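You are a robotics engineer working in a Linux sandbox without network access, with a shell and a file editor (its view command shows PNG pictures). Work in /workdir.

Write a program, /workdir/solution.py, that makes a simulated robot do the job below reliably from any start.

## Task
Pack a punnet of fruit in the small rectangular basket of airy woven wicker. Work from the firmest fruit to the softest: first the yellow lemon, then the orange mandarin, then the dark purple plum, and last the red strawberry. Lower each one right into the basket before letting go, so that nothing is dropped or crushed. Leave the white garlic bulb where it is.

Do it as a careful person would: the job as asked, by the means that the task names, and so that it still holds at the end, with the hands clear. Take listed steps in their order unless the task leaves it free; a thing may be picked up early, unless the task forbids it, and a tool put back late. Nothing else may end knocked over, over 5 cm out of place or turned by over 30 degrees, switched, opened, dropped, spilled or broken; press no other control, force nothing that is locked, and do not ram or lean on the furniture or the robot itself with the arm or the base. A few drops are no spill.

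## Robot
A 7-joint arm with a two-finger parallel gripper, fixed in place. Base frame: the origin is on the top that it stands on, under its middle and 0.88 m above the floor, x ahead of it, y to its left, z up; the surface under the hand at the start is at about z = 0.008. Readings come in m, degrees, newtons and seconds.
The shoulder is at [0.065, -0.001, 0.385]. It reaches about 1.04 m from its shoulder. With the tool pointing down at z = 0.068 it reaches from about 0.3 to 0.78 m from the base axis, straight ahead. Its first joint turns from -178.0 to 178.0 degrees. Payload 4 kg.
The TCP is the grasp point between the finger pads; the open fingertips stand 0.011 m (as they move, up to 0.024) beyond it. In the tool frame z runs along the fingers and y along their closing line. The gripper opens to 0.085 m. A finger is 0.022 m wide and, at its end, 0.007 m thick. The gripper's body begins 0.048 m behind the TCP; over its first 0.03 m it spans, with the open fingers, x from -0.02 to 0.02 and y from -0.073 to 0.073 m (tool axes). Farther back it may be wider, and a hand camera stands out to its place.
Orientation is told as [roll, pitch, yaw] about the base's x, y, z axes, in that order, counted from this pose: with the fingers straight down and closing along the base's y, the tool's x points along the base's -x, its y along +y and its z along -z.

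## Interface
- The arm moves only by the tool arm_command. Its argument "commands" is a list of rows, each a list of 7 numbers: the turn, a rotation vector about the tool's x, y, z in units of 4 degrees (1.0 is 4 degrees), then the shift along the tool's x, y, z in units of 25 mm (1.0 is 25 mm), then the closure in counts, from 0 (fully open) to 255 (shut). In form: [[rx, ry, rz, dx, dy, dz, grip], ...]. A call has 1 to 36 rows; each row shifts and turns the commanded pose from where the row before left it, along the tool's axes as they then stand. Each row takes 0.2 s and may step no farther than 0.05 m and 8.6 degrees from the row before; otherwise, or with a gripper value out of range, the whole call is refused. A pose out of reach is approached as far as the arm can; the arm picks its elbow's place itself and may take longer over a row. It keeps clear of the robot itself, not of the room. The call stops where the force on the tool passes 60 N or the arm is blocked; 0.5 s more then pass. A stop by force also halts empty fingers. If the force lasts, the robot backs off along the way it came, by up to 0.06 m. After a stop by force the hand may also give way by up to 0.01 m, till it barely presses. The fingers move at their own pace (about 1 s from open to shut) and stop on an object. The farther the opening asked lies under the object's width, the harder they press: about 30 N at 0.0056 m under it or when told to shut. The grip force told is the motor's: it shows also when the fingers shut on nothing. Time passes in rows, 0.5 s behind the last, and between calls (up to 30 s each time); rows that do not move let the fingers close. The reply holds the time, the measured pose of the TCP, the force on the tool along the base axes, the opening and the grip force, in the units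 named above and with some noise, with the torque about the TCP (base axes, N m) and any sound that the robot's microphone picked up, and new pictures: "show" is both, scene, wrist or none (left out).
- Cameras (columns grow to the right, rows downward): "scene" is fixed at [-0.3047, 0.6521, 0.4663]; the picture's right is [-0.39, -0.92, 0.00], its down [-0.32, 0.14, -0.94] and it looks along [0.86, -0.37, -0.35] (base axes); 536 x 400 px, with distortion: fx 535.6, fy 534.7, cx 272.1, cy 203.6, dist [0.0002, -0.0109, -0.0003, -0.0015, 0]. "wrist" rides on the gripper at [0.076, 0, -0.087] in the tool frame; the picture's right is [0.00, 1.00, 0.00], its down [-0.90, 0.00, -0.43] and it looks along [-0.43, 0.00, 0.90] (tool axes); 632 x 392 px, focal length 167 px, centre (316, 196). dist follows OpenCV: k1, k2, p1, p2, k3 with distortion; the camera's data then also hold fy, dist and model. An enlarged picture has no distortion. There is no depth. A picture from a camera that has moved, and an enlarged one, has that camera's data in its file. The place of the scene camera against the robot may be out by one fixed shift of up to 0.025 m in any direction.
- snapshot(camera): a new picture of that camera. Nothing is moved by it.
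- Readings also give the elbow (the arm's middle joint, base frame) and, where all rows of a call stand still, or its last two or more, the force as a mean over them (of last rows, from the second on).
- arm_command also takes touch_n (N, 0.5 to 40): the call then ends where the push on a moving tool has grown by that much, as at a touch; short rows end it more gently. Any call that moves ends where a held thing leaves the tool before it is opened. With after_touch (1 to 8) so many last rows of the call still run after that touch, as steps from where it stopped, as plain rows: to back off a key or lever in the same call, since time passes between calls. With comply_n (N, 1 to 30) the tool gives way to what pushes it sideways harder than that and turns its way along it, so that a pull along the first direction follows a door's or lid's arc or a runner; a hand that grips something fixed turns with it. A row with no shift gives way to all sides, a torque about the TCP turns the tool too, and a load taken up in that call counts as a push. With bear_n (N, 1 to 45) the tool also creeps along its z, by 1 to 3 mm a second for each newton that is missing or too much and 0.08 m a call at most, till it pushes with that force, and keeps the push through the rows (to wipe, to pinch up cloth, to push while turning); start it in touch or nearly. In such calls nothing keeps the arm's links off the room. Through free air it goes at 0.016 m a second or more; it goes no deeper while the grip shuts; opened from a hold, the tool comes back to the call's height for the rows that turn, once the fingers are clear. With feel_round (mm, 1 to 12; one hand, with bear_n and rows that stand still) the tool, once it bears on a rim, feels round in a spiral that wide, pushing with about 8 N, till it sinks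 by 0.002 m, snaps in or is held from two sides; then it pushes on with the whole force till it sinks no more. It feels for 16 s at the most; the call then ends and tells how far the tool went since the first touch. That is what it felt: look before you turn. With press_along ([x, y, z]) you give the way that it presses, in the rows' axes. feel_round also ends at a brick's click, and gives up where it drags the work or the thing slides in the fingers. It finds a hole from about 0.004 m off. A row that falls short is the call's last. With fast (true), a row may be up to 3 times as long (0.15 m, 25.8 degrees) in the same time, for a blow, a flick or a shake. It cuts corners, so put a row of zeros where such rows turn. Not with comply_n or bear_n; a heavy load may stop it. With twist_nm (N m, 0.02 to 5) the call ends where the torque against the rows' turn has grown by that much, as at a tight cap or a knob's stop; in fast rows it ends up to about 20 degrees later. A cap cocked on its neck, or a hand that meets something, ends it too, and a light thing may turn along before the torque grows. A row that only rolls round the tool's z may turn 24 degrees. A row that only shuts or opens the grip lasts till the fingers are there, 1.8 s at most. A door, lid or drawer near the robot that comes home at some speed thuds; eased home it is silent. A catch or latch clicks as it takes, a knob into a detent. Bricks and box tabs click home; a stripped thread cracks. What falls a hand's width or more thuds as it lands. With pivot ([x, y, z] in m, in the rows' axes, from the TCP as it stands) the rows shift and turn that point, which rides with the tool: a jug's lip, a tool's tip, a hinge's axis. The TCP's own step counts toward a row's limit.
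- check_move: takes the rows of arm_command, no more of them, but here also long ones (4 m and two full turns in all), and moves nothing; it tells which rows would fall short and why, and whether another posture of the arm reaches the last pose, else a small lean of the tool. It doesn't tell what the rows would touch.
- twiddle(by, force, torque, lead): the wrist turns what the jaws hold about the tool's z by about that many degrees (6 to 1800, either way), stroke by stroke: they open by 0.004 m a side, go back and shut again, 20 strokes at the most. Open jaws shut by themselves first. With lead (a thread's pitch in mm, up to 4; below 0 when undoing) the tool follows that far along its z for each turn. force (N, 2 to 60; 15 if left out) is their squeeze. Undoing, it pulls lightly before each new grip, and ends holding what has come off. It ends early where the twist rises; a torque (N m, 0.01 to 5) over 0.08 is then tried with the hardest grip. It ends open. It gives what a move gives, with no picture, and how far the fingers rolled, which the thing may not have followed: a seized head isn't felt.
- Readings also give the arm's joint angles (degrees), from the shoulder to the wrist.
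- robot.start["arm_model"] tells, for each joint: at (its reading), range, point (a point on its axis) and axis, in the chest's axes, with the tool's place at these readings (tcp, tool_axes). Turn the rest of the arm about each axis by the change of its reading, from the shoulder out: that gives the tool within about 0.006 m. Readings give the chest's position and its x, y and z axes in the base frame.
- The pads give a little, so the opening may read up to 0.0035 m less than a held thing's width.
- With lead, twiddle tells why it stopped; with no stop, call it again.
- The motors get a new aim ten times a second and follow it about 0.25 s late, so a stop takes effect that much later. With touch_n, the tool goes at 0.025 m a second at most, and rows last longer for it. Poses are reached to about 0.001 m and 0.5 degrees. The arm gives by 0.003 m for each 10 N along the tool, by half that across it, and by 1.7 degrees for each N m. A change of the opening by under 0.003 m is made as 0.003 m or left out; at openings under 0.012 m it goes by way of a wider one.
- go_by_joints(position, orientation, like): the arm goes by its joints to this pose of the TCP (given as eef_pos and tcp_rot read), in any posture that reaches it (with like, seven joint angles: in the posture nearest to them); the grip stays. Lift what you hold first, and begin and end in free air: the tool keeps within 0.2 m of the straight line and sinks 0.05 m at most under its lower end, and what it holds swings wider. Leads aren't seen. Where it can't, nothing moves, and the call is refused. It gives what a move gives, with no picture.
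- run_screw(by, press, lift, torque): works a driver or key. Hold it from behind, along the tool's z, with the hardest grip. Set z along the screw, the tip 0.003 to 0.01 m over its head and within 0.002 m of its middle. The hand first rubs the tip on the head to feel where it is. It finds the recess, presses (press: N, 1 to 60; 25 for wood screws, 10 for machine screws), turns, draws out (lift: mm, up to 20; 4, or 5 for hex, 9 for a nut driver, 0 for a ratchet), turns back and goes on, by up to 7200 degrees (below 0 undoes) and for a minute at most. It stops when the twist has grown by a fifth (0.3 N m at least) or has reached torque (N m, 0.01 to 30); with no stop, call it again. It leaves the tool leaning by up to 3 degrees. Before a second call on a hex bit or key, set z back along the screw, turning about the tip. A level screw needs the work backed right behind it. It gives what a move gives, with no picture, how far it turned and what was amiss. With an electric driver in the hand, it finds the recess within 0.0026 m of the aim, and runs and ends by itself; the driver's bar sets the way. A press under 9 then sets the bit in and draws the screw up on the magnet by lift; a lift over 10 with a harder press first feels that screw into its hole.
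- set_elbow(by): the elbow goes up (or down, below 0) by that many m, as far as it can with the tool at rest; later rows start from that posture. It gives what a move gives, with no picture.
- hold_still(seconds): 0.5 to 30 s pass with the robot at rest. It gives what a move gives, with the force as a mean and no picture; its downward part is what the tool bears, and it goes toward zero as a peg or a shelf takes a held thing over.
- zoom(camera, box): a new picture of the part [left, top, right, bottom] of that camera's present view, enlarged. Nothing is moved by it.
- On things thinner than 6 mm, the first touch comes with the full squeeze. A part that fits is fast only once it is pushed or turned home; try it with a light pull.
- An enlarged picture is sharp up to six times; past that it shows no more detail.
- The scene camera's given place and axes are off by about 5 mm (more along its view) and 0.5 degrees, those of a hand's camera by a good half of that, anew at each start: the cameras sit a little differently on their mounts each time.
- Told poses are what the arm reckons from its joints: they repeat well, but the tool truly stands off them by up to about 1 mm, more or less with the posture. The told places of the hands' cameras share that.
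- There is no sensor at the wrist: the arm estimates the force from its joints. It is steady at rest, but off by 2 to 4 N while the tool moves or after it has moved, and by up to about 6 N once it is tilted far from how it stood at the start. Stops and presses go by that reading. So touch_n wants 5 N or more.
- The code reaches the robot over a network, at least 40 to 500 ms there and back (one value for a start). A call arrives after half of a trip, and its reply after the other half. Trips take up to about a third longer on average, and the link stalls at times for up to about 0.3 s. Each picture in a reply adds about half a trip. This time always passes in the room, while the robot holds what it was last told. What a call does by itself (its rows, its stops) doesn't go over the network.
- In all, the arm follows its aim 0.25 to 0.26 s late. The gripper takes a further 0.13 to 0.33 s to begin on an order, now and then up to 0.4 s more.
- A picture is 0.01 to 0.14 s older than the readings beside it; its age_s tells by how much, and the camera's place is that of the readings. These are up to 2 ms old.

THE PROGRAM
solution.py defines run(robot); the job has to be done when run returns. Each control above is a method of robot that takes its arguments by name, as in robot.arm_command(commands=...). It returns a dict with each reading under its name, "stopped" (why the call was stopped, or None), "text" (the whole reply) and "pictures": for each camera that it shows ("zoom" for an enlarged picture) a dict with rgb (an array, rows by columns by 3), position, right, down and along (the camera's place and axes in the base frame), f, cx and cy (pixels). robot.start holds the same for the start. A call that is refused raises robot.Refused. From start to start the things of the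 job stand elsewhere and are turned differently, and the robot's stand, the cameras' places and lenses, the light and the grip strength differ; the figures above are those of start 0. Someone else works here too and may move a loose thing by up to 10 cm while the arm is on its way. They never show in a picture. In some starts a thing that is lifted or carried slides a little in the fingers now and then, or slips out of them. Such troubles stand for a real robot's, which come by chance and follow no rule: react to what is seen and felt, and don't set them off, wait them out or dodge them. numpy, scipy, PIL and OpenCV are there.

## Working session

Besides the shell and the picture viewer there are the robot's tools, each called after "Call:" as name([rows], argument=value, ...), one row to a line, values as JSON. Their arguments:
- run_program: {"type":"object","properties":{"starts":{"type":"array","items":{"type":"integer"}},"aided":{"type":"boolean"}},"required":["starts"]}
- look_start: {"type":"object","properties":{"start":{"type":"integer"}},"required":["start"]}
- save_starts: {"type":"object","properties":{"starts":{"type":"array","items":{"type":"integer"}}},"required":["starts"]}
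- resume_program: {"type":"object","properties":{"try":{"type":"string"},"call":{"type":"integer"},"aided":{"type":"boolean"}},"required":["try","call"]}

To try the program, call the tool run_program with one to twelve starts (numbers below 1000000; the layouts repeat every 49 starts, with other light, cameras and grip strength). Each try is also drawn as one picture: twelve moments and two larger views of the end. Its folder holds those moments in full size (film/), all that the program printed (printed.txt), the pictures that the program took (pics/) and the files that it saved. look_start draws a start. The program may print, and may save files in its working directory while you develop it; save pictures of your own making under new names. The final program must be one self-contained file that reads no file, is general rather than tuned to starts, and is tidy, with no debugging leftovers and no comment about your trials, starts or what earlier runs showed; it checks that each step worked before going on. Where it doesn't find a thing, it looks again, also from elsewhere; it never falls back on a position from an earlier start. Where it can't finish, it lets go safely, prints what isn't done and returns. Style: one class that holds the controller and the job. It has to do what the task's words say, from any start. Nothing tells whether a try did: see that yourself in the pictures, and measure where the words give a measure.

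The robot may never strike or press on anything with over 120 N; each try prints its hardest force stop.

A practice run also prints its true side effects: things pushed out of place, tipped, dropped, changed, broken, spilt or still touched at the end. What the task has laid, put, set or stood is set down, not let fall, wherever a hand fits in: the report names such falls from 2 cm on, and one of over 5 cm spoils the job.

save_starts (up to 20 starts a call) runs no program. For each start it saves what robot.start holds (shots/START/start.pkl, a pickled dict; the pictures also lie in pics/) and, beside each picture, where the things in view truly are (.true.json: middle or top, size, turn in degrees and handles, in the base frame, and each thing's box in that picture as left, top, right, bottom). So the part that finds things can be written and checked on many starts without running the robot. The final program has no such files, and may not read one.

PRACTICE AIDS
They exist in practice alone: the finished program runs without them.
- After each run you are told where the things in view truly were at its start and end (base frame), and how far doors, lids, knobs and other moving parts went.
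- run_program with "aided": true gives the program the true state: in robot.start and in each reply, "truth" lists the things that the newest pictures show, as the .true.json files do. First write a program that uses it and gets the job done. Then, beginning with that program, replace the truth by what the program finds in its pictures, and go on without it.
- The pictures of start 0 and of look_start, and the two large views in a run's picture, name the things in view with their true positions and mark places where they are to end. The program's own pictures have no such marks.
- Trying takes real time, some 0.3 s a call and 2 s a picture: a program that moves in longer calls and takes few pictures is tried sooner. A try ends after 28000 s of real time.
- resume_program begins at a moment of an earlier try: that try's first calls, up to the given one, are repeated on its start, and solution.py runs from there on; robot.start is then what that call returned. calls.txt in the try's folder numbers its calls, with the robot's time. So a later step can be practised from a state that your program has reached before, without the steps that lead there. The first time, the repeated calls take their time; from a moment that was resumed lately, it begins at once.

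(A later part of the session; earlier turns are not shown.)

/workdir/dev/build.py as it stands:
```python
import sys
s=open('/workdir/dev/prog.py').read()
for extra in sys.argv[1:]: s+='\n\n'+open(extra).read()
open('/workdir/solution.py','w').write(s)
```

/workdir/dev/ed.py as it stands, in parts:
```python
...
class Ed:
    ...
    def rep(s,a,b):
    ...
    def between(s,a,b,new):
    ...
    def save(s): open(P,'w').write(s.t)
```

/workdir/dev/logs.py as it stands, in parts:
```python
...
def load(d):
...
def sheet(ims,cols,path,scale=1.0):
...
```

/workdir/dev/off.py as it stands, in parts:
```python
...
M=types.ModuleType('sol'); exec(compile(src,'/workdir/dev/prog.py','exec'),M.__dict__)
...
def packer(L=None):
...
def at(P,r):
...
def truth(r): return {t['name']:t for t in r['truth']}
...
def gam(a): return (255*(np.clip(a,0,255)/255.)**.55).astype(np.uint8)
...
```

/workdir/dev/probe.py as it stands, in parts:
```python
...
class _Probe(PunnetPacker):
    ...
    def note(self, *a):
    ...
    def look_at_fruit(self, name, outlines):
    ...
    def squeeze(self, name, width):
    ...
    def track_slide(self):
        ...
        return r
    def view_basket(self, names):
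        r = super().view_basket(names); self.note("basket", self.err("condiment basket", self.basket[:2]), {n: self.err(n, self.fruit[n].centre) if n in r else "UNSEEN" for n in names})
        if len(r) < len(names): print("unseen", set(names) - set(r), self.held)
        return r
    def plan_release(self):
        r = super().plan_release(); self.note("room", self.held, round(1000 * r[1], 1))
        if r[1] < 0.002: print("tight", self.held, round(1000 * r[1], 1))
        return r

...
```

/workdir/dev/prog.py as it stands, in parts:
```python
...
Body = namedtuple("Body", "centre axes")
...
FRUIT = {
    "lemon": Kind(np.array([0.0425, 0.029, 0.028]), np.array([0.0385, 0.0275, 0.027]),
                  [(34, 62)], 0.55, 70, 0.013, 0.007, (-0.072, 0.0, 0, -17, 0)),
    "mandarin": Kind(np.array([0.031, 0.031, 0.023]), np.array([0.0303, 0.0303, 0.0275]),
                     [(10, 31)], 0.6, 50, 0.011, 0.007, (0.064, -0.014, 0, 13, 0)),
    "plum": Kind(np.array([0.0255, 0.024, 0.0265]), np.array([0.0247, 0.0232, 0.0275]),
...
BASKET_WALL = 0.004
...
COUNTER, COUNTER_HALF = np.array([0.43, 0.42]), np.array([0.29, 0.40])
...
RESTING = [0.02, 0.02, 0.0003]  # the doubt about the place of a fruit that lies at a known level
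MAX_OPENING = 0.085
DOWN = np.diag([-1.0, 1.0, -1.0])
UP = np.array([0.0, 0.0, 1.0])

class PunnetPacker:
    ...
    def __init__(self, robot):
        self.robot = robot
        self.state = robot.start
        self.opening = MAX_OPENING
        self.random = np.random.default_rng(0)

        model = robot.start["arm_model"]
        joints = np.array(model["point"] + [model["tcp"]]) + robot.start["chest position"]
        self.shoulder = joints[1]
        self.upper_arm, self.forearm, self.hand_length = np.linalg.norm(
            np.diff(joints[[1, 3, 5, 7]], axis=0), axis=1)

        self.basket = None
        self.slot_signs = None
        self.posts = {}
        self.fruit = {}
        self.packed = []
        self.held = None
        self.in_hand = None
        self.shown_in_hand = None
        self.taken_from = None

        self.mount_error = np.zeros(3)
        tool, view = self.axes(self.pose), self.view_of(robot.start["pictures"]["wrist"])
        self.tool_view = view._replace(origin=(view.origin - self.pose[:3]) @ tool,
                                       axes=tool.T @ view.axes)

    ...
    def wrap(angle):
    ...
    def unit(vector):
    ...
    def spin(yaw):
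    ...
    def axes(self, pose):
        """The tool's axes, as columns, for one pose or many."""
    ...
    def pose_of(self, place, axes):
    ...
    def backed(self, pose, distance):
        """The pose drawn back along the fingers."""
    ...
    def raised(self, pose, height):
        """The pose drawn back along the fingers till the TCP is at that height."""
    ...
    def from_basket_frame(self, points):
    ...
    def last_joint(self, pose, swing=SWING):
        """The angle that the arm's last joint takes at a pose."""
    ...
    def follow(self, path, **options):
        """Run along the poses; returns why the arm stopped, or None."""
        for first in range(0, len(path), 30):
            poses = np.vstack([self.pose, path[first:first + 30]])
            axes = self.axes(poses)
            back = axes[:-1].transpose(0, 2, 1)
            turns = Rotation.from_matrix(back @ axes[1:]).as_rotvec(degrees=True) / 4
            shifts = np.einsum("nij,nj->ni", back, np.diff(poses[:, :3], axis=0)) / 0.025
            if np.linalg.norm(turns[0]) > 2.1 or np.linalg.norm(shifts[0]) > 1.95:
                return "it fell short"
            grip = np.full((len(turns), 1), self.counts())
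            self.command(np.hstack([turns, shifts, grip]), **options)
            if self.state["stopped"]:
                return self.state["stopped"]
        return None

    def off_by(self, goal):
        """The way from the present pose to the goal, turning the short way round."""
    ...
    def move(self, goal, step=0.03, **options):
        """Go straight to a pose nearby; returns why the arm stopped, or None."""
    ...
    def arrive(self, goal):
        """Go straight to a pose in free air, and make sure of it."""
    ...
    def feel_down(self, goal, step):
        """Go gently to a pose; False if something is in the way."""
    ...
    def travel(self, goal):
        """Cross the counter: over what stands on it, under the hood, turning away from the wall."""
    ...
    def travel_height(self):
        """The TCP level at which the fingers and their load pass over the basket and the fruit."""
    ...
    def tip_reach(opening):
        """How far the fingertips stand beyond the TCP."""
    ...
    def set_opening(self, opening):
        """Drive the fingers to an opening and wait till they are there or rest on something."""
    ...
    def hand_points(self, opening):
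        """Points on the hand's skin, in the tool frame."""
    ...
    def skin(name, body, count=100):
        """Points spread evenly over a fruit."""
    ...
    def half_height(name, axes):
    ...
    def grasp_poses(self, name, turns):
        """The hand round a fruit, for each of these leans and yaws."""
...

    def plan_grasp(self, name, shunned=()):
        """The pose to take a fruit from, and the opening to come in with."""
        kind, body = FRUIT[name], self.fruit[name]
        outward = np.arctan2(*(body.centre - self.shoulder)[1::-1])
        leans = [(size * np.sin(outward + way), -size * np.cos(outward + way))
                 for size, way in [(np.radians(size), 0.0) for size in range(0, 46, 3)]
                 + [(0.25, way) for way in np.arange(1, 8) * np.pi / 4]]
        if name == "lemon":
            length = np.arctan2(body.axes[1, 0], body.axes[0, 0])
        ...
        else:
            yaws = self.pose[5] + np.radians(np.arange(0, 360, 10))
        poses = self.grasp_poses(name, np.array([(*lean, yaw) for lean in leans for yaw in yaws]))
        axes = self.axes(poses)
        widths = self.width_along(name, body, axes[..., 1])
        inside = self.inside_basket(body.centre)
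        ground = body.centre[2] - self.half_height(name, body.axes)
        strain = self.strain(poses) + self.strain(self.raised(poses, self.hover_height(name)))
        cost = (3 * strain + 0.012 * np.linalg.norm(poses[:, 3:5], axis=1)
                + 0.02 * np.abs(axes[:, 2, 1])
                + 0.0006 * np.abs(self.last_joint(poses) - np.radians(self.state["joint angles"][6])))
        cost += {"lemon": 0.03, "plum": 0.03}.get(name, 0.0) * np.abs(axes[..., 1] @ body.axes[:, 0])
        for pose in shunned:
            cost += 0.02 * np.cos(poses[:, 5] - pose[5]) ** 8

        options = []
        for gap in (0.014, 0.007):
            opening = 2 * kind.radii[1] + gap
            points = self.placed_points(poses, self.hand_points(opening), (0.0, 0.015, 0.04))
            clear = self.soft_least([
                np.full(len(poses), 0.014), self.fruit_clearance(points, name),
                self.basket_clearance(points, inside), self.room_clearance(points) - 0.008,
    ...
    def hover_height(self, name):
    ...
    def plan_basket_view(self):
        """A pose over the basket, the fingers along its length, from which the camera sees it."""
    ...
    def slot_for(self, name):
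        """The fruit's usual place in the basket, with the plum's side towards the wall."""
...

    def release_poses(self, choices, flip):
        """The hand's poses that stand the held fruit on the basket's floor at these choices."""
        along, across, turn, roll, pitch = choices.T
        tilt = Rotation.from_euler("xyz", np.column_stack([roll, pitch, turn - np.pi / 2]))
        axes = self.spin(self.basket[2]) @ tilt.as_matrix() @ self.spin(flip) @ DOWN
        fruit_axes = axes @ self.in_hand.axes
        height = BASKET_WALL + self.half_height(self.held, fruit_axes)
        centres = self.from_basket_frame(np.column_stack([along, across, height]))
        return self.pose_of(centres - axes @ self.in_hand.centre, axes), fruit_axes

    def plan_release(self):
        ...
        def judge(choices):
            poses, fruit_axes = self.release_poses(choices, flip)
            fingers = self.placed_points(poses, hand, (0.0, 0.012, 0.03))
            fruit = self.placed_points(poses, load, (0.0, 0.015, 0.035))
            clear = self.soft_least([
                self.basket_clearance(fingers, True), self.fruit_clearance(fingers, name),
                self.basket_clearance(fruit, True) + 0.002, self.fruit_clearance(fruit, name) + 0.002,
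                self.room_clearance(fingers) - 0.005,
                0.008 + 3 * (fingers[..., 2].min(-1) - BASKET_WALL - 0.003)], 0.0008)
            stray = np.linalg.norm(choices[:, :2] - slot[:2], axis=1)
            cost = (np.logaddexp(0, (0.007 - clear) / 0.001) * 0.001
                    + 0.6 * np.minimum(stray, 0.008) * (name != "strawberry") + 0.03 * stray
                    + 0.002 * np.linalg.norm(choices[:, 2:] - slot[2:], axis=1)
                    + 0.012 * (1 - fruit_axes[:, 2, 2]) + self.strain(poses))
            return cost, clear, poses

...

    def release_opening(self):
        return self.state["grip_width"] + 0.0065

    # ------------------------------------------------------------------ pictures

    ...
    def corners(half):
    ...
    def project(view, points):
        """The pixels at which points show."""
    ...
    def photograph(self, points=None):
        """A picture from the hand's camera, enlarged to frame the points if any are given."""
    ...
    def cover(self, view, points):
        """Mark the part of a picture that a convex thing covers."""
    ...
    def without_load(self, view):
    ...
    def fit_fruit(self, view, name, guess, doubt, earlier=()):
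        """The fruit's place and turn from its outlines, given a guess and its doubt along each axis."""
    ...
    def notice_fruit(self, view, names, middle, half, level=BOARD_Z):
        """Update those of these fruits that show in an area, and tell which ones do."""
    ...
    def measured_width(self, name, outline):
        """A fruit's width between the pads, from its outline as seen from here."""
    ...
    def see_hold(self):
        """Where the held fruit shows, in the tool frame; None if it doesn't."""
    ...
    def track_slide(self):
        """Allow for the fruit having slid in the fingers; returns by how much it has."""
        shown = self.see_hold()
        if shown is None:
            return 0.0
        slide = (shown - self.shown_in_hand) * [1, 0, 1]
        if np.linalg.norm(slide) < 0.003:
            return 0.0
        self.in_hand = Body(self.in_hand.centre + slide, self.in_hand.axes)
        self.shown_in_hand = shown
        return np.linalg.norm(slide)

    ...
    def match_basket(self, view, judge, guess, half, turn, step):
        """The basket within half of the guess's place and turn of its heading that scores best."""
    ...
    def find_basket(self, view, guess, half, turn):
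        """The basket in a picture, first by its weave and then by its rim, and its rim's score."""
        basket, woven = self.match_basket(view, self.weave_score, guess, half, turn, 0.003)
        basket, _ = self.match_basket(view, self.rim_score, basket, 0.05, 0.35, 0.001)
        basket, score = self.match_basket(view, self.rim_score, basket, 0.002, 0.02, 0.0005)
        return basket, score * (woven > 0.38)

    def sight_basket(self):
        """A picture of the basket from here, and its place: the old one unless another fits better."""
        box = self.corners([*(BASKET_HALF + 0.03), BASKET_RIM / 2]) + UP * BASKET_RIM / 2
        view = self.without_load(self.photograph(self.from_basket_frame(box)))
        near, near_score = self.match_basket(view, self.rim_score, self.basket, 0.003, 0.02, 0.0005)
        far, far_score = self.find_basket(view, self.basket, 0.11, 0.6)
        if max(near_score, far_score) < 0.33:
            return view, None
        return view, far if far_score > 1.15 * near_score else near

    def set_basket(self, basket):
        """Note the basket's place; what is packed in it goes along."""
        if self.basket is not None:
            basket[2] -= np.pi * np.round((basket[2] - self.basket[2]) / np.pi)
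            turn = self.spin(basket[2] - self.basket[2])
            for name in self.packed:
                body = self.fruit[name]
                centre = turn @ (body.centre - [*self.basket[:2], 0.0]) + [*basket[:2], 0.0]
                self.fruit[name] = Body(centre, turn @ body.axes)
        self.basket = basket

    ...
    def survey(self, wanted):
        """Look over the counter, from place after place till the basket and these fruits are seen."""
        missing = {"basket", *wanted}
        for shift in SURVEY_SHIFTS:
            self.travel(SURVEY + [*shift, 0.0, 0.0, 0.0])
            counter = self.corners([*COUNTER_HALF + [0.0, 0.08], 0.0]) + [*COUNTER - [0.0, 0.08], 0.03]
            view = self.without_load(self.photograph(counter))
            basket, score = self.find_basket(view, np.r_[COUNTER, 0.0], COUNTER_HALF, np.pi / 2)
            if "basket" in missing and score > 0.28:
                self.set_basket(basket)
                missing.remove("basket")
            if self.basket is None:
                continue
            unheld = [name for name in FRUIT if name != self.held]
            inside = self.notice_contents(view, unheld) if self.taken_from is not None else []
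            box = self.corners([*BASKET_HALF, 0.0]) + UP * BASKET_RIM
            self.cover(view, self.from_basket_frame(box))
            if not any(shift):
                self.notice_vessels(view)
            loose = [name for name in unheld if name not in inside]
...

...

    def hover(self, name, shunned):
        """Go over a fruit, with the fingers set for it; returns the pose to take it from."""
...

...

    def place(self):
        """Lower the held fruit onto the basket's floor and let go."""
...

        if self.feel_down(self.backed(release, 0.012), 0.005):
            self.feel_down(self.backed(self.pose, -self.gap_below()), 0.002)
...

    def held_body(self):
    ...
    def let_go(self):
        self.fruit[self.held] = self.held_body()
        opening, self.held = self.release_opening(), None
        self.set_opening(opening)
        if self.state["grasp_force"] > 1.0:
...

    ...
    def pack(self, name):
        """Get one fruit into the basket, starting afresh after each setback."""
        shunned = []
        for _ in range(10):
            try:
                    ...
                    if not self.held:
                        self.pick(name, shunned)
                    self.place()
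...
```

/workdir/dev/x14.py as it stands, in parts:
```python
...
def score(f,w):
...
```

```bash
cd /workdir; cat > dev/y1.py <<'E'
from off import *
L=load('/workdir/runs/025_start66'); P=packer()
ims=[]
for r in L:
    if r['tag']!='survey': continue
    v=at(P,r); ims.append(r['pic']['rgb'])
    b,w=P.match_basket(v,P.weave_score,np.r_[M.COUNTER,0.],M.COUNTER_HALF,np.pi/2,0.003)
    b2,s2=P.match_basket(v,P.rim_score,b,0.05,0.35,0.001)
    print(np.round(b*1000),w,np.round(b2*1000),s2,v.rgb.shape,v.focal)
sheet(ims,2,'/workdir/pics/a.png')
E
cd dev; python3 y1.py; sed -n 104,124p ../runs/025_start68/trace.txt | cut -c1-230; sed -n 152,174p ../runs/025_start68/trace.txt | cut -c1-230
```

```text
[479. 207.  75.] 0.51726747 [479. 200.  75.] 0.2641 (392, 632, 3) 204.3
[479. 210.  75.] 0.49749637 [481. 201.  75.] 0.2671599 (392, 632, 3) 170.6
[476. 243.  75.] 0.4980682 [478. 202. 100.] 0.26386148 (392, 632, 3) 206.3
[483. 249. 150.] 0.46462196 [495. 203.  75.] 0.24534443 (392, 632, 3) 186.6
80 123.2 arm_ (6, 131.0) {} [0.3198, 0.5201, 0.1249] [0.0, 0.3, 150.3] j7 -52.6 F [-0.1, -0.5, -2.5] w 0.0439 9.9 []
81 128.3 arm_ (22, 131.0) {} [0.6487, 0.1202, 0.1545] [0.0, -11.6, 0.0] j7 -142.7 F [-1.2, 0.4, -2.1] w 0.0439 9.6 []
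82 zoom {'camera': 'wrist', 'box': [126, 93, 505, 237]}
   ## basket [0.5, -0.1] {'lemon': [-3.7, 0.8, -1.0], 'mandarin': [0.4, 0.6, 0.0]}
83 zoom {'camera': 'wrist', 'box': [223, 162, 408, 313]}
   ## hold plum 0.0 [0.7, 0.2, 0.4] 9.6
   ## room plum 7.0
84 130.8 arm_ (3, 131.0) {} [0.6503, 0.1317, 0.1259] [1.0, -18.8, -14.1] j7 -154.9 F [0.2, 0.0, -2.3] w 0.0439 10.3 []
85 zoom {'camera': 'wrist', 'box': [82, 15, 568, 257]}
86 zoom {'camera': 'wrist', 'box': [214, 149, 391, 311]}
   ## hold plum 0.0 [0.4, 0.1, 0.1] 10.3
87 135.3 arm_ (16, 131.0) {'touch_n': 6.0} [0.6756, 0.1267, 0.0491] [1.0, -18.7, -14.1] j7 -155.5 F [-0.1, 1.7, -1.4] w 0.0439 10.2 []
88 137.1 arm_ (6, 131.0) {'touch_n': 6.0} [0.6784, 0.1261, 0.0405] [1.0, -18.7, -14.6] j7 -156.3 F [0.1, -0.6, -0.3] w 0.0439 9.6 []
89 138.2 arm_ (1, 104) {} [0.6784, 0.1261, 0.0404] [1.0, -18.7, -14.6] j7 -156.3 F [0.0, -0.6, -0.8] w 0.0499 0.0 ['mean force: [-0.1, -0.63, -0.69]']
90 139.6 arm_ (4, 104.0) {} [0.6688, 0.1275, 0.0683] [1.0, -18.7, -14.6] j7 -155.7 F [-0.5, 1.4, -2.4] w 0.0499 0.0 []
91 140.8 arm_ (3, 104.0) {} [0.6538, 0.1313, 0.1135] [1.1, -18.7, -14.6] j7 -155.4 F [0.1, -1.1, -1.1] w 0.0499 0.0 []
92 142.0 set_  {'by': 0.047868411583303294} [0.6543, 0.131, 0.1136] [1.2, -18.6, -14.5] j7 -155.7 F [0.2, 0.9, -0.1] w 0.0499 0.0 []
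93 143.4 arm_ (4, 104.0) {} [0.6475, 0.1187, 0.1546] [0.0, -11.4, 0.7] j7 -143.4 F [1.3, 0.4, -0.3] w 0.0499 0.0 []
94 zoom {'camera': 'wrist', 'box': [128, 93, 505, 237]}
   ## basket [2.0, 0.9] {'lemon': [-3.2, 1.2, -1.0], 'mandarin': [1.0, 1.6, 0.0], 'plum': [3.6, 1.1, 1.5]}
95 149.0 arm_ (18, 135.0) {} [0.3914, 0.5701, 0.1207] [0.0, 0.0, 70.7] j7 -141.8 F [1.8, 0.5, -0.3] w 0.0401 0.1 []
117 zoom {'camera': 'wrist', 'box': [260, 178, 361, 288]}
118 170.8 arm_ (6, 191.0) {} [0.4312, 0.6096, 0.1203] [-0.4, 0.3, 80.6] j7 -144.3 F [0.6, 0.2, 0.8] w 0.0247 15.1 []
119 175.0 arm_ (18, 191.0) {} [0.6512, 0.1218, 0.1518] [0.6, -11.3, 0.4] j7 -143.9 F [-1.6, 0.4, -0.9] w 0.0247 14.3 []
120 175.8 arm_ (1, 191.0) {} [0.6492, 0.1215, 0.1542] [-0.4, -11.5, -0.2] j7 -145.3 F [-0.2, 0.4, -0.7] w 0.0247 14.9 []
121 zoom {'camera': 'wrist', 'box': [127, 92, 506, 237]}
   ## basket [0.5, -0.6] {'lemon': [-4.4, 0.3, -1.0], 'mandarin': [0.0, 0.2, 0.0], 'plum': [2.4, 0.9, 1.5]}
122 zoom {'camera': 'wrist', 'box': [265, 180, 365, 281]}
   ## hold strawberry 0.0 [-0.5, 0.4, 0.4] 14.9
   ## room strawberry -3.2
123 179.9 arm_ (3, 191.0) {} [0.6317, 0.1045, 0.1208] [-1.5, 3.5, 4.8] j7 -148.3 F [1.5, 1.9, 0.8] w 0.0247 14.6 []
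124 180.7 arm_ (1, 191.0) {} [0.6331, 0.1058, 0.1194] [-2.3, 3.2, 4.8] j7 -148.9 F [1.6, -2.3, 0.1] w 0.0247 14.6 []
125 zoom {'camera': 'wrist', 'box': [152, 130, 530, 307]}
126 zoom {'camera': 'wrist', 'box': [269, 181, 366, 288]}
   ## hold strawberry 0.0 [-1.4, 0.1, 0.2] 14.6
127 185.0 arm_ (15, 191.0) {'touch_n': 6.0} [0.63, 0.1028, 0.0449] [-1.8, 3.0, 4.8] j7 -146.8 F [-0.8, -0.2, 1.1] w 0.0247 14.2 []
128 187.0 arm_ (7, 191.0) {'touch_n': 6.0} [0.6289, 0.1029, 0.0332] [-1.8, 3.0, 4.8] j7 -146.3 F [0.4, -0.4, 3.2] w 0.0247 14.6 []
129 188.5 arm_ (1, 161) {} [0.6291, 0.1026, 0.0323] [-1.8, 3.0, 4.8] j7 -146.3 F [-0.1, 0.5, 0.6] w 0.0317 0.0 ['mean force: [0.03, 0.2, 1.41]']
130 190.0 arm_ (4, 161.0) {} [0.6305, 0.1033, 0.0624] [-1.8, 3.0, 4.8] j7 -146.9 F [0.4, 0.4, -0.1] w 0.0317 0.1 []
131 191.2 arm_ (3, 161.0) {} [0.6329, 0.1055, 0.1128] [-1.8, 3.0, 4.7] j7 -148.2 F [0.6, -0.2, -0.7] w 0.0317 0.0 []
132 192.4 arm_ (3, 161.0) {} [0.6477, 0.1191, 0.1555] [-0.1, -11.5, -0.1] j7 -144.4 F [0.1, -0.9, -0.4] w 0.0317 0.1 []
133 zoom {'camera': 'wrist', 'box': [128, 93, 504, 237]}
   ## basket [1.5, 0.4] {'lemon': [-3.2, 1.0, -1.0], 'mandarin': [0.1, 2.1, 0.0], 'plum': [2.6, -0.3, 1.5], 'strawberry': 'UNSEEN'}
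134 200.5 arm_ (30, 161.0) {} [0.4497, 0.3698, 0.2901] [0.1, 0.0, -179.7] j7 -15.9 F [0.3, 2.5, -0.3] w 0.0317 0.1 []
```

View /workdir/pics/a.png

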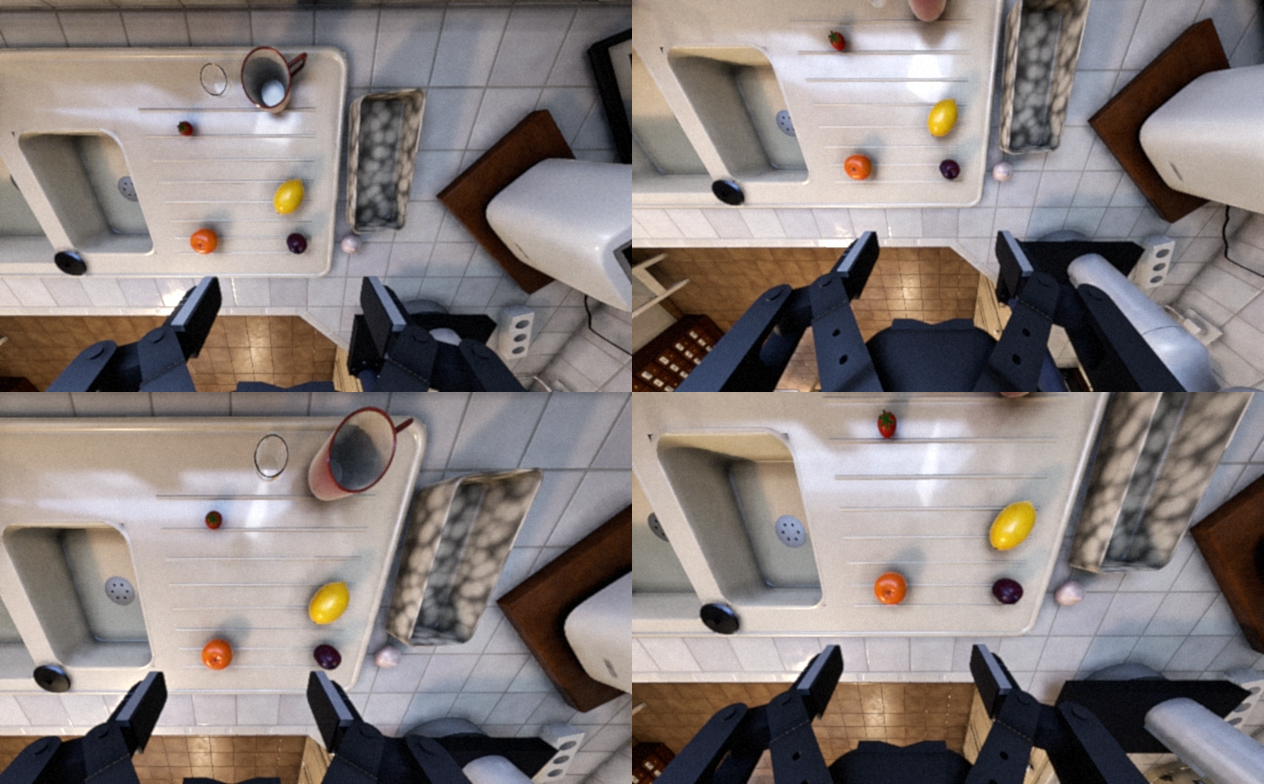

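```bash
cd /workdir; cat > dev/y2.py <<'E'
from off import *
from multiprocessing import Pool
def job(d):
    L=load(d); P=packer(); out=[]
    r=[r for r in L if r['tag']=='survey'][0]
    v=at(P,r); T=truth(r)['condiment basket']
    def f(v):
        b,w=P.match_basket(v,P.weave_score,np.r_[M.COUNTER,0.],M.COUNTER_HALF,np.pi/2,0.003)
        b2,s2=P.match_basket(v,P.rim_score,b,0.05,0.35,0.001)
        b2,s2=P.match_basket(v,P.rim_score,b2,0.002,0.02,0.0005)
        return b2,w,s2
    b,w,s=f(v)
    P.basket=np.r_[T['centre'][:2],np.radians(T['yaw'])]
    P.cover(v,P.from_basket_frame(P.corners([*M.BASKET_HALF,0.035])+M.UP*0.035))
    bn,wn,sn=f(v)
    near=[]
    for r in L:
        if r['tag']=='sight_basket':
            v=P.without_load(at(P,r)); T=truth(r).get('condiment basket')
            near.append(P.match_basket(v,P.rim_score,P.basket,0.003,0.02,0.0005)[1])
    return d[-12:],((b[:2]-T['centre'][:2])*1000).round(1),round(w,2),round(s,2),'neg',(bn[:2]*1000).round(),round(wn,2),round(sn,2),'near',round(min(near or [0]),2),round(max(near or [0]),2)
with Pool(2) as p:
    for o in p.imap(job,sorted(glob.glob('/workdir/runs/02[345]_*'))): print(*o)
E
cd dev; time python3 y2.py
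```

```text
/023_start49 [-1.8 -1.5] 0.55 0.42 neg [697. 377.] 0.36 0.24 near 0.51 0.65
/023_start62 [-1. -3.] 0.49 0.42 neg [697. 374.] 0.36 0.23 near 0.49 0.59
/024_start50 [ 1. -1.] 0.48 0.39 neg [697. 378.] 0.35 0.22 near 0.41 0.48
/024_start51 [-2.8 -1.5] 0.55 0.39 neg [695. 378.] 0.36 0.23 near 0.47 0.64
/024_start52 [-0.3 -0.7] 0.54 0.38 neg [695. 379.] 0.35 0.21 near 0.42 0.58
/024_start53 [ 1.8 -1.7] 0.54 0.49 neg [693. 369.] 0.36 0.24 near 0.53 0.63
/024_start55 [-2.3 -0.6] 0.55 0.39 neg [695. 379.] 0.36 0.23 near 0.47 0.63
/024_start56 [-0.3 -3.8] 0.53 0.41 neg [694. 367.] 0.38 0.25 near 0.47 0.6
/024_start58 [-1.2 -0.4] 0.55 0.37 neg [698. 380.] 0.36 0.22 near 0.44 0.6
/024_start59 [-1.3  1.7] 0.54 0.49 neg [694. 381.] 0.36 0.22 near 0.47 0.67
/024_start60 [-0.3 -1.4] 0.53 0.37 neg [695. 378.] 0.35 0.23 near 0.46 0.59
/024_start63 [ 1.5 -0.3] 0.56 0.42 neg [701. 401.] 0.37 0.25 near 0.5 0.63
/024_start64 [ 1.5 -0.5] 0.5 0.44 neg [702. 395.] 0.36 0.24 near 0.48 0.59
/024_start65 [ 0.5 -3. ] 0.5 0.4 neg [697. 378.] 0.35 0.22 near 0.47 0.6
025_start100 [ 0.1 -0.5] 0.55 0.33 neg [697. 380.] 0.36 0.23 near 0.47 0.61
025_start101 [-0.3 -2.4] 0.55 0.45 neg [696. 376.] 0.36 0.23 near 0.42 0.61
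025_start102 [ 1.7 -0.7] 0.5 0.34 neg [696. 378.] 0.35 0.2 near 0.51 0.66
025_start103 [-0.2 -1.1] 0.54 0.4 neg [697. 378.] 0.36 0.23 near 0.49 0.58
/025_start54 [-2.3 -0.2] 0.54 0.36 neg [696. 379.] 0.36 0.23 near 0.48 0.58
/025_start57 [-0.8 -0.4] 0.52 0.28 neg [702. 392.] 0.35 0.21 near 0.47 0.67
/025_start61 [2.  0.7] 0.49 0.43 neg [698. 380.] 0.37 0.23 near 0.49 0.6
/025_start66 [ 0.1 -2.4] 0.52 0.27 neg [696. 379.] 0.35 0.21 near 0 0
/025_start67 [ 2.1 -4.1] 0.48 0.4 neg [698. 376.] 0.36 0.22 near 0.39 0.61
/025_start68 [ 0.5 -3.1] 0.49 0.42 neg [696. 375.] 0.37 0.24 near 0.47 0.57
/025_start98 [-0.2 -1.4] 0.53 0.29 neg [698. 378.] 0.36 0.22 near 0.47 0.66
/025_start99 [ 0.  -4.5] 0.47 0.39 neg [698. 374.] 0.36 0.23 near 0.47 0.61
real	0m33.408s
user	1m2.731s
sys	0m3.090s
```

```bash
cd /workdir; cat > dev/y3.py <<'E'
from off import *
ims=[]
for d in sorted(glob.glob('/workdir/runs/02[345]_*')):
    L=load(d); P=packer(); out=[]
    S=[r for r in L if r['tag']=='survey'][0]; T0=truth(S)
    mv={}
    for r in L:
        if r['tag']=='look_at_fruit':
            for n,t in truth(r).items():
                if n in M.FRUIT and n not in r['packed'] and n in T0:
                    m=np.linalg.norm(np.array(t['centre'])-T0[n]['centre'])
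                    if m>0.003: mv[n]=round(m*1000)
    for r in L:
        if r['tag']=='see_hold' and r['held']=='strawberry':
            v=at(P,r); g=P.held_body(); T=truth(r).get('strawberry')
            b,o,s=P.fit_fruit(v,'strawberry',g,[0.005]*3)
            e=(b.centre-T['centre'])@P.axes(P.pose)*1000
            out.append((e.round(1).tolist(),round(s,2)))
            if d[-2:] in('50','55','59'):
                im=gam(v.rgb).copy()
                for l in o:
                    if l[6]>0.1: cv2.circle(im,tuple(P.project(v,l[:3]+0.1*l[3:6]).round().astype(int).tolist()),2,(0,int(255*l[6]),255),-1)
                ims.append(cv2.resize(im,(330,330)))
    print(d[-8:],mv,out)
sheet(ims,3,'/workdir/pics/a.png')
E
cd dev; python3 y3.py | sed 's/np.float64//g'
```

```text
_start49 {} [([0.0, -0.3, 0.5], (0.54)), ([0.8, 0.0, -0.0], (0.52)), ([0.8, 0.1, 0.8], (0.51))]
_start62 {} [([0.4, -1.6, -0.3], (0.58)), ([0.0, -2.1, -1.3], (0.6)), ([0.0, -1.9, -1.2], (0.55))]
_start50 {'strawberry': 86} [([-1.7, 0.7, 0.0], (0.57)), ([-2.4, -1.9, -0.7], (0.58)), ([-0.4, -0.1, -3.6], (0.51))]
_start51 {} [([-2.7, -0.3, 1.4], (0.57)), ([-1.1, -0.7, 0.5], (0.55)), ([-0.9, -0.1, 0.3], (0.5))]
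_start52 {'strawberry': 88} [([-1.2, 1.2, 0.3], (0.57)), ([-0.5, 2.2, -0.3], (0.57)), ([-0.9, 2.2, 1.5], (0.46))]
_start53 {} [([-1.1, 0.8, 0.5], (0.54)), ([0.2, 1.5, 0.5], (0.55)), ([-0.6, 1.1, 0.6], (0.55))]
_start55 {} [([1.2, 0.7, -1.9], (0.57)), ([2.5, 1.3, -2.8], (0.57)), ([0.2, -0.3, 2.0], (0.47))]
_start56 {} [([1.7, 0.7, -1.4], (0.53)), ([1.5, 0.9, -1.8], (0.53)), ([2.4, -0.8, -0.3], (0.43))]
_start58 {} [([-2.1, 0.2, 1.6], (0.59)), ([-0.4, -0.7, 1.1], (0.59)), ([-0.8, -0.8, 1.0], (0.57))]
_start59 {} [([-0.8, 0.9, -1.1], (0.52)), ([-0.7, 1.3, -0.8], (0.51)), ([-2.4, 0.0, 2.4], (0.47))]
_start60 {'strawberry': 61} [([1.3, 0.9, -2.3], (0.54)), ([3.0, -0.7, -2.6], (0.52)), ([3.1, 0.1, -2.0], (0.53))]
_start63 {} [([0.6, -0.2, -1.0], (0.51)), ([0.1, -0.6, -1.3], (0.51)), ([0.4, -0.8, -1.1], (0.54))]
_start64 {} [([-2.2, 1.4, 0.7], (0.57)), ([-0.4, 1.1, 0.3], (0.56)), ([-1.2, 1.1, -0.1], (0.53))]
_start65 {} [([0.7, 1.0, 0.9], (0.57)), ([2.4, 1.3, -0.7], (0.55)), ([0.3, 0.9, 0.0], (0.58))]
start100 {} [([-0.9, -0.0, 0.3], (0.57)), ([-0.4, -1.0, -0.4], (0.58)), ([-0.3, -0.9, 0.2], (0.56))]
start101 {} [([-1.0, 1.7, -0.2], (0.52)), ([-0.3, 1.7, 0.6], (0.57)), ([-1.7, 1.2, 2.5], (0.47))]
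start102 {} [([-1.4, 0.6, -0.1], (0.49)), ([-2.2, 0.9, 1.5], (0.56)), ([-1.2, -0.1, 0.4], (0.48))]
start103 {} [([-0.4, -0.5, 1.4], (0.57)), ([0.4, 2.0, 0.5], (0.58)), ([0.1, 1.6, 1.3], (0.57))]
_start54 {} [([-1.2, 1.6, 0.8], (0.58)), ([0.0, -0.1, 0.5], (0.6)), ([-0.3, 0.1, 0.7], (0.6))]
_start57 {} [([-1.8, 0.5, 1.8], (0.56)), ([-2.3, 0.3, 1.8], (0.55)), ([-2.8, 0.3, 1.8], (0.55))]
_start61 {'strawberry': 71} [([1.9, 1.3, -1.7], (0.53)), ([2.1, 0.4, -2.7], (0.56)), ([2.9, 1.4, -2.9], (0.57))]
_start66 {} []
_start67 {'strawberry': 77} [([1.5, 1.0, -1.9], (0.58)), ([2.7, -0.0, -2.2], (0.56)), ([2.1, 0.6, -2.4], (0.54))]
_start68 {'strawberry': 59} [([0.8, 0.4, -1.3], (0.54)), ([1.6, -0.5, -2.3], (0.54)), ([1.6, -0.1, -1.2], (0.52))]
_start98 {} [([-0.5, 0.7, 0.7], (0.52)), ([-0.1, 0.2, 1.2], (0.54)), ([0.3, 0.9, 0.6], (0.52))]
_start99 {} [([-1.1, 1.1, 0.9], (0.55)), ([-0.3, 0.6, 1.0], (0.59)), ([-0.3, 0.7, 1.1], (0.57))]
```

View /workdir/pics/a.png

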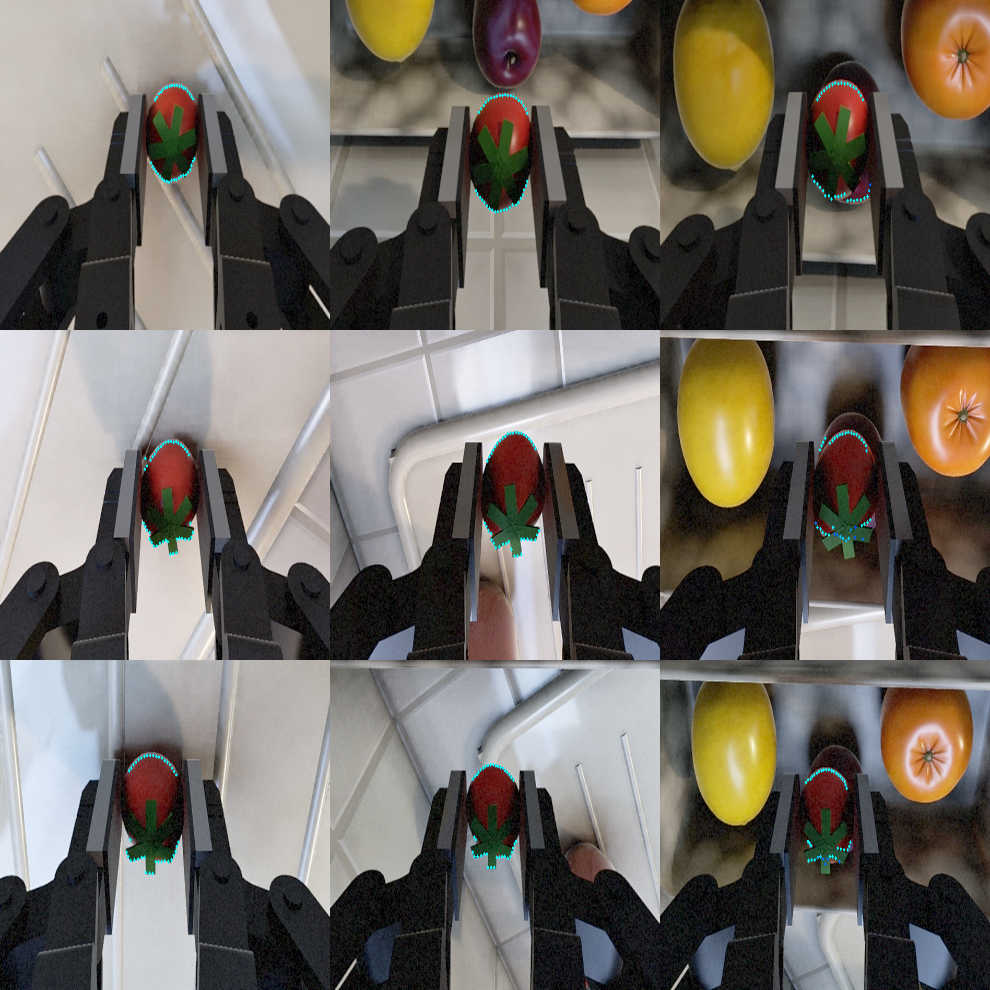

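```bash
cd /workdir; cat > dev/y4.py <<'E'
from off import *
from multiprocessing import Pool
def job(d):
    L=load(d); P=packer(); rng=np.random.default_rng(1); W=[];N=[];F=[];E=[]
    for r in [r for r in L if r['tag']=='sight_basket'][::2]:
        v=P.without_load(at(P,r)); T=truth(r).get('condiment basket')
        a=rng.uniform(0,6.3); m=rng.uniform(0.012,0.09)
        g=P.basket+[m*np.cos(a),m*np.sin(a),rng.uniform(-.2,.2)]
        N.append(P.match_basket(v,P.rim_score,g,0.003,0.02,0.0005)[1])
        b,w=P.match_basket(v,P.weave_score,g,0.11,0.6,0.003); W.append(w)
        b,_=P.match_basket(v,P.rim_score,b,0.05,0.35,0.001)
        b,s=P.match_basket(v,P.rim_score,b,0.002,0.02,0.0005); F.append(s); E.append(np.linalg.norm(b[:2]-T['centre'][:2])*1000)
    if not W: return (d,)
    return d[-8:],'woven %.2f-%.2f'%(min(W),max(W)),'wrong near max %.2f'%max(N),'far min %.2f'%min(F),'err max %.1f'%max(E)
with Pool(2) as p:
    for o in p.imap(job,sorted(glob.glob('/workdir/runs/02[345]_*'))): print(*o)
E
cd dev; time python3 y4.py
```

```text
_start49 woven 0.48-0.57 wrong near max 0.27 far min 0.55 err max 1.9
_start62 woven 0.40-0.51 wrong near max 0.25 far min 0.49 err max 3.0
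_start50 woven 0.41-0.50 wrong near max 0.25 far min 0.42 err max 3.7
_start51 woven 0.49-0.55 wrong near max 0.20 far min 0.57 err max 2.3
_start52 woven 0.41-0.55 wrong near max 0.22 far min 0.45 err max 1.0
_start53 woven 0.48-0.57 wrong near max 0.25 far min 0.55 err max 2.0
_start55 woven 0.41-0.56 wrong near max 0.29 far min 0.49 err max 2.0
_start56 woven 0.42-0.56 wrong near max 0.32 far min 0.47 err max 2.5
_start58 woven 0.46-0.56 wrong near max 0.23 far min 0.57 err max 2.3
_start59 woven 0.40-0.55 wrong near max 0.32 far min 0.47 err max 3.7
_start60 woven 0.48-0.57 wrong near max 0.21 far min 0.52 err max 3.3
_start63 woven 0.47-0.56 wrong near max 0.20 far min 0.52 err max 0.5
_start64 woven 0.41-0.51 wrong near max 0.24 far min 0.48 err max 1.8
_start65 woven 0.40-0.52 wrong near max 0.24 far min 0.48 err max 1.7
start100 woven 0.48-0.56 wrong near max 0.21 far min 0.50 err max 2.9
start101 woven 0.41-0.56 wrong near max 0.26 far min 0.42 err max 9.7
start102 woven 0.48-0.57 wrong near max 0.24 far min 0.52 err max 2.1
start103 woven 0.48-0.57 wrong near max 0.20 far min 0.53 err max 4.4
_start54 woven 0.48-0.58 wrong near max 0.24 far min 0.52 err max 2.0
_start57 woven 0.47-0.56 wrong near max 0.19 far min 0.55 err max 1.6
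_start61 woven 0.41-0.50 wrong near max 0.29 far min 0.49 err max 1.2
/workdir/runs/025_start66
_start67 woven 0.40-0.52 wrong near max 0.23 far min 0.49 err max 2.0
_start68 woven 0.40-0.51 wrong near max 0.29 far min 0.49 err max 2.0
_start98 woven 0.48-0.58 wrong near max 0.27 far min 0.56 err max 2.1
_start99 woven 0.41-0.52 wrong near max 0.24 far min 0.47 err max 1.8
real	0m31.636s
user	0m58.994s
sys	0m2.092s
```

```bash
cd /workdir; cp dev/prog.py dev/prog_v1.py; cat > dev/e1.py <<'E'
import sys; sys.path.insert(0,'dev')
from ed import Ed
e=Ed()
# basket acceptance
e.rep('''        """The basket in a picture, first by its weave and then by its rim, and its rim's score."""''',
      '''        """The basket in a picture, first by its weave and then by its rim, and the two scores."""''')
e.rep("        return basket, score * (woven > 0.38)\n","        return basket, woven, score\n")
e.rep('''        far, far_score = self.find_basket(view, self.basket, 0.11, 0.6)
        if max(near_score, far_score) < 0.33:
''','''        far, _, far_score = self.find_basket(view, self.basket, 0.11, 0.6)
        agreed = np.linalg.norm(far[:2] - near[:2]) < 0.004
        if max(near_score, far_score) < (0.24 if agreed else 0.34):
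''')
e.rep('''            basket, score = self.find_basket(view, np.r_[COUNTER, 0.0], COUNTER_HALF, np.pi / 2)
            if "basket" in missing and score > 0.28:
''','''            basket, woven, rim = self.find_basket(view, np.r_[COUNTER, 0], COUNTER_HALF, np.pi / 2)
            if "basket" in missing and woven > 0.41 and rim > 0.18:
''')
# slide
e.rep('''        slide = (shown - self.shown_in_hand) * [1, 0, 1]
        if np.linalg.norm(slide) < 0.003:
            return 0.0
''','''        slide = (shown - self.shown_in_hand) * [1, 0, 1]
        sight = self.unit(shown - self.tool_view.origin)  # depth along it is only half as sure
        if np.linalg.norm(slide - 0.5 * (slide @ sight) * sight) < 0.0028:
            return 0.0
''')
e.save()
E
python3 dev/e1.py; cat dev/ed.py
```

```text
P='/workdir/dev/prog.py'
class Ed:
    def __init__(s): s.t=open(P).read()
    def rep(s,a,b):
        assert s.t.count(a)==1,(s.t.count(a),a); s.t=s.t.replace(a,b)
    def between(s,a,b,new):
        assert s.t.count(a)==1,a
        i=s.t.index(a); j=s.t.index(b,i+1); s.t=s.t[:i]+new+s.t[j:]
    def save(s): open(P,'w').write(s.t)
```

```bash
cd /workdir; cat > dev/e2.py <<'E'
import sys; sys.path.insert(0,'dev')
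from ed import Ed
e=Ed()
e.rep('''MAX_OPENING = 0.085
''','''MAX_OPENING = 0.085
RELEASE_GAP = 0.0065
''')
e.between('''    def plan_grasp(self, name, shunned=()):''','''        axes = self.axes(poses)
        widths =''','''    def release_pitch(self, name):
        """How far the hand will lean about its closing line when it sets this fruit down."""
        kind = FRUIT[name]
        width = 2 * kind.radii[1]
        in_hand = Body((self.tip_reach(width) - kind.depth) * UP, DOWN)
        release, _ = self.plan_release(name, in_hand, width, self.plan_basket_view()[5])
        return release[3:5] @ self.spin(release[5])[:2, 1]

    def plan_grasp(self, name, pitch):
        """The pose to take a fruit from, best at that pitch, and the opening to come in with."""
        kind, body = FRUIT[name], self.fruit[name]
        outward = np.arctan2(*(body.centre - self.shoulder)[1::-1])
        leans = [(size * np.sin(outward + way), -size * np.cos(outward + way))
                 for size, way in [(np.radians(size), 0.0) for size in range(0, 46, 3)]
                 + [(0.25, way) for way in np.arange(1, 8) * np.pi / 4]]
        if name == "lemon":
            length = np.arctan2(body.axes[1, 0], body.axes[0, 0])
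            yaws = length + np.radians([-16, -8, 0, 8, 16, 164, 172, 180, 188, 196])
        else:
            yaws = self.pose[5] + np.radians(np.arange(0, 360, 10))
        turns = [(*lean, yaw) for yaw in yaws for lean in [*leans, pitch * self.spin(yaw)[:2, 1]]]
        poses = self.grasp_poses(name, np.array(turns))
        tilt = np.linalg.norm(poses[:, 3:5] - pitch * self.spin(poses[:, 5])[:, :2, 1], axis=1)
''')
e.rep('''        cost = (3 * strain + 0.012 * np.linalg.norm(poses[:, 3:5], axis=1)
                + 0.02 * np.abs(axes[:, 2, 1])
                + 0.0006 * np.abs(self.last_joint(poses) - np.radians(self.state["joint angles"][6])))
        cost += {"lemon": 0.03, "plum": 0.03}.get(name, 0.0) * np.abs(axes[..., 1] @ body.axes[:, 0])
        for pose in shunned:
''','''        wrist_turn = np.abs(self.last_joint(poses) - np.radians(self.state["joint angles"][6]))
        cost = 3 * strain + 0.012 * tilt + 0.02 * np.abs(axes[:, 2, 1]) + 0.0006 * wrist_turn
        if name in ("lemon", "plum"):
            cost += 0.03 * np.abs(axes[..., 1] @ body.axes[:, 0]) + 0.02 * tilt * (name == "plum")
        for pose in self.failed_grasps:
''')
e.between('''    def release_poses(self, choices, flip):''','''            fingers = self.placed_points''','''    def release_poses(self, name, in_hand, choices, flip):
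        """The hand's poses that stand a held fruit on the basket's floor at these choices."""
        along, across, turn, roll, pitch = choices.T
        tilt = Rotation.from_euler("xyz", np.column_stack([roll, pitch, turn - np.pi / 2]))
        axes = self.spin(self.basket[2]) @ tilt.as_matrix() @ self.spin(flip) @ DOWN
        fruit_axes = axes @ in_hand.axes
        height = BASKET_WALL + self.half_height(name, fruit_axes)
        centres = self.from_basket_frame(np.column_stack([along, across, height]))
        return self.pose_of(centres - axes @ in_hand.centre, axes), fruit_axes

    def plan_release(self, name, in_hand, width, yaw):
        """The pose, facing about that way, that sets a fruit down with most room, and that room."""
        slot = self.slot_for(name)
        flip = np.pi * (np.cos(yaw - self.basket[2] + np.pi / 2) < 0)
        hand, load = self.hand_points(width + RELEASE_GAP), self.skin(name, in_hand)

        def judge(choices):
            poses, fruit_axes = self.release_poses(name, in_hand, choices, flip)
''')
e.rep('''    def release_opening(self):
        return self.state["grip_width"] + 0.0065

''','')
e.rep('''        self.taken_from = None

''','''        self.taken_from = None
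        self.failed_grasps = []

''')
e.between('''    def hover(self, name, shunned):''','''    def view_basket(''','''    def hover(self, name, pitch):
        """Go over a fruit, with the fingers set for it; returns the pose to take it from."""
        grasp, opening = self.plan_grasp(name, pitch)
        self.opening = min(opening, MAX_OPENING)
        self.travel(self.raised(grasp, self.hover_height(name)))
        return grasp

    def pick(self, name):
        """Come down on a fruit in stages, looking anew at each, and lift it."""
        kind, outlines = FRUIT[name], []
        # The plum stands on its end and would roll away if it were set down tilted.
        pitch = self.release_pitch(name) if name == "plum" else 0.0
        grasp = self.hover(name, pitch)
        loose = [other for other in FRUIT if other not in self.packed]
        expected = self.fruit[name].centre
        self.notice_fruit(self.photograph(), loose, expected, 0.13)
        if np.linalg.norm(self.fruit[name].centre - expected) > 0.02:
            grasp = self.hover(name, pitch)
        for _ in range(3):
            self.look_at_fruit(name, outlines)
            before, grasp = grasp, self.hover(name, pitch)
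            if abs(self.wrap(grasp[5] - before[5])) < 0.3:
                break

        for back in (kind.radii[2] + kind.depth + 0.012, 0.0, 0.0, 0.0):
            if back:
                self.arrive(self.backed(grasp, back))
            elif not self.feel_down(grasp, 0.005):
                self.failed_grasps.append(grasp)
                raise RuntimeError(f"the fingers met something beside the {name}")
            moved = self.look_at_fruit(name, outlines)
            if moved > 0.008:
                raise RuntimeError(f"the {name} has moved")
            grasp = self.grasp_poses(name, grasp[None, 3:])[0]
            if not back and np.linalg.norm(self.off_by(grasp)[:3]) < 0.0025:
                break

        body, axes = self.fruit[name], self.axes(self.pose)
        if not self.squeeze(name, self.measured_width(name, outlines[-1])):
            self.failed_grasps.append(grasp)
            self.set_opening(self.opening + 0.018)
            raise RuntimeError(f"the fingers closed beside the {name}")
        del self.fruit[name]
        self.held, self.taken_from = name, self.pose
        self.in_hand = Body((body.centre - self.pose[:3]) @ axes * [1, 0, 1], axes.T @ body.axes)
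        shown = self.see_hold()
        self.shown_in_hand = self.in_hand.centre if shown is None else shown
        stopped = self.move(self.raised(self.pose, self.travel_height()), 0.015)
        if stopped:
            raise RuntimeError(f"the arm was stopped: {stopped}")

''')
e.between('''    def place(self):''','''        if self.feel_down(self.backed(release''','''    def hover_over_slot(self):
        """Take the held fruit over its place in the basket; returns the pose that sets it down."""
        release, _ = self.plan_release(self.held, self.in_hand, self.state["grip_width"], self.pose[5])
        self.arrive(self.raised(release, self.travel_height()))
        return release

    def place(self):
        """Lower the held fruit onto the basket's floor and let go."""
        name = self.held
        self.view_basket(self.packed)
        self.track_slide()
        release = self.hover_over_slot()
        _, basket = self.sight_basket()
        if basket is None or np.linalg.norm(basket[:2] - self.basket[:2]) > 0.005:
            raise RuntimeError("the basket has moved")
        if self.track_slide():
            release = self.hover_over_slot()

''')
e.rep('''        opening, self.held = self.release_opening(), None
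''','''        opening, self.held = self.state["grip_width"] + RELEASE_GAP, None
''')
e.rep('''        if self.basket is not None:
            basket[2] -=''','''        if self.basket is None:
            along, across = self.spin(basket[2]).T[:2]
            self.slot_signs = (1 if along @ [1.0, -0.5, 0.0] < 0 else -1, 1 if across[0] > 0 else -1)
        else:
            basket[2] -=''')
e.rep('''        shunned = []
        for _ in range(10):''','''        self.failed_grasps.clear()
        for _ in range(10):''')
e.rep("self.pick(name, shunned)","self.pick(name)")
e.save()
p=open('dev/probe.py').read()
p=p.replace('''    def plan_release(self):
        r = super().plan_release(); self.note("room", self.held, round(1000 * r[1], 1))
        if r[1] < 0.002: print("tight", self.held, round(1000 * r[1], 1))''','''    def plan_release(self, name, in_hand, *a):
        r = super().plan_release(name, in_hand, *a); self.note("room", name, round(1000 * r[1], 1), "tilt", round(np.degrees(np.arccos(min(1, (self.axes(r[0]) @ in_hand.axes)[2, 2])))))
        if r[1] < 0.002: print("tight", name, round(1000 * r[1], 1))''')
open('dev/probe.py','w').write(p)
E
python3 dev/e2.py; python3 dev/build.py dev/probe.py; python3 -c "import solution"
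```

```text
(no output)
```

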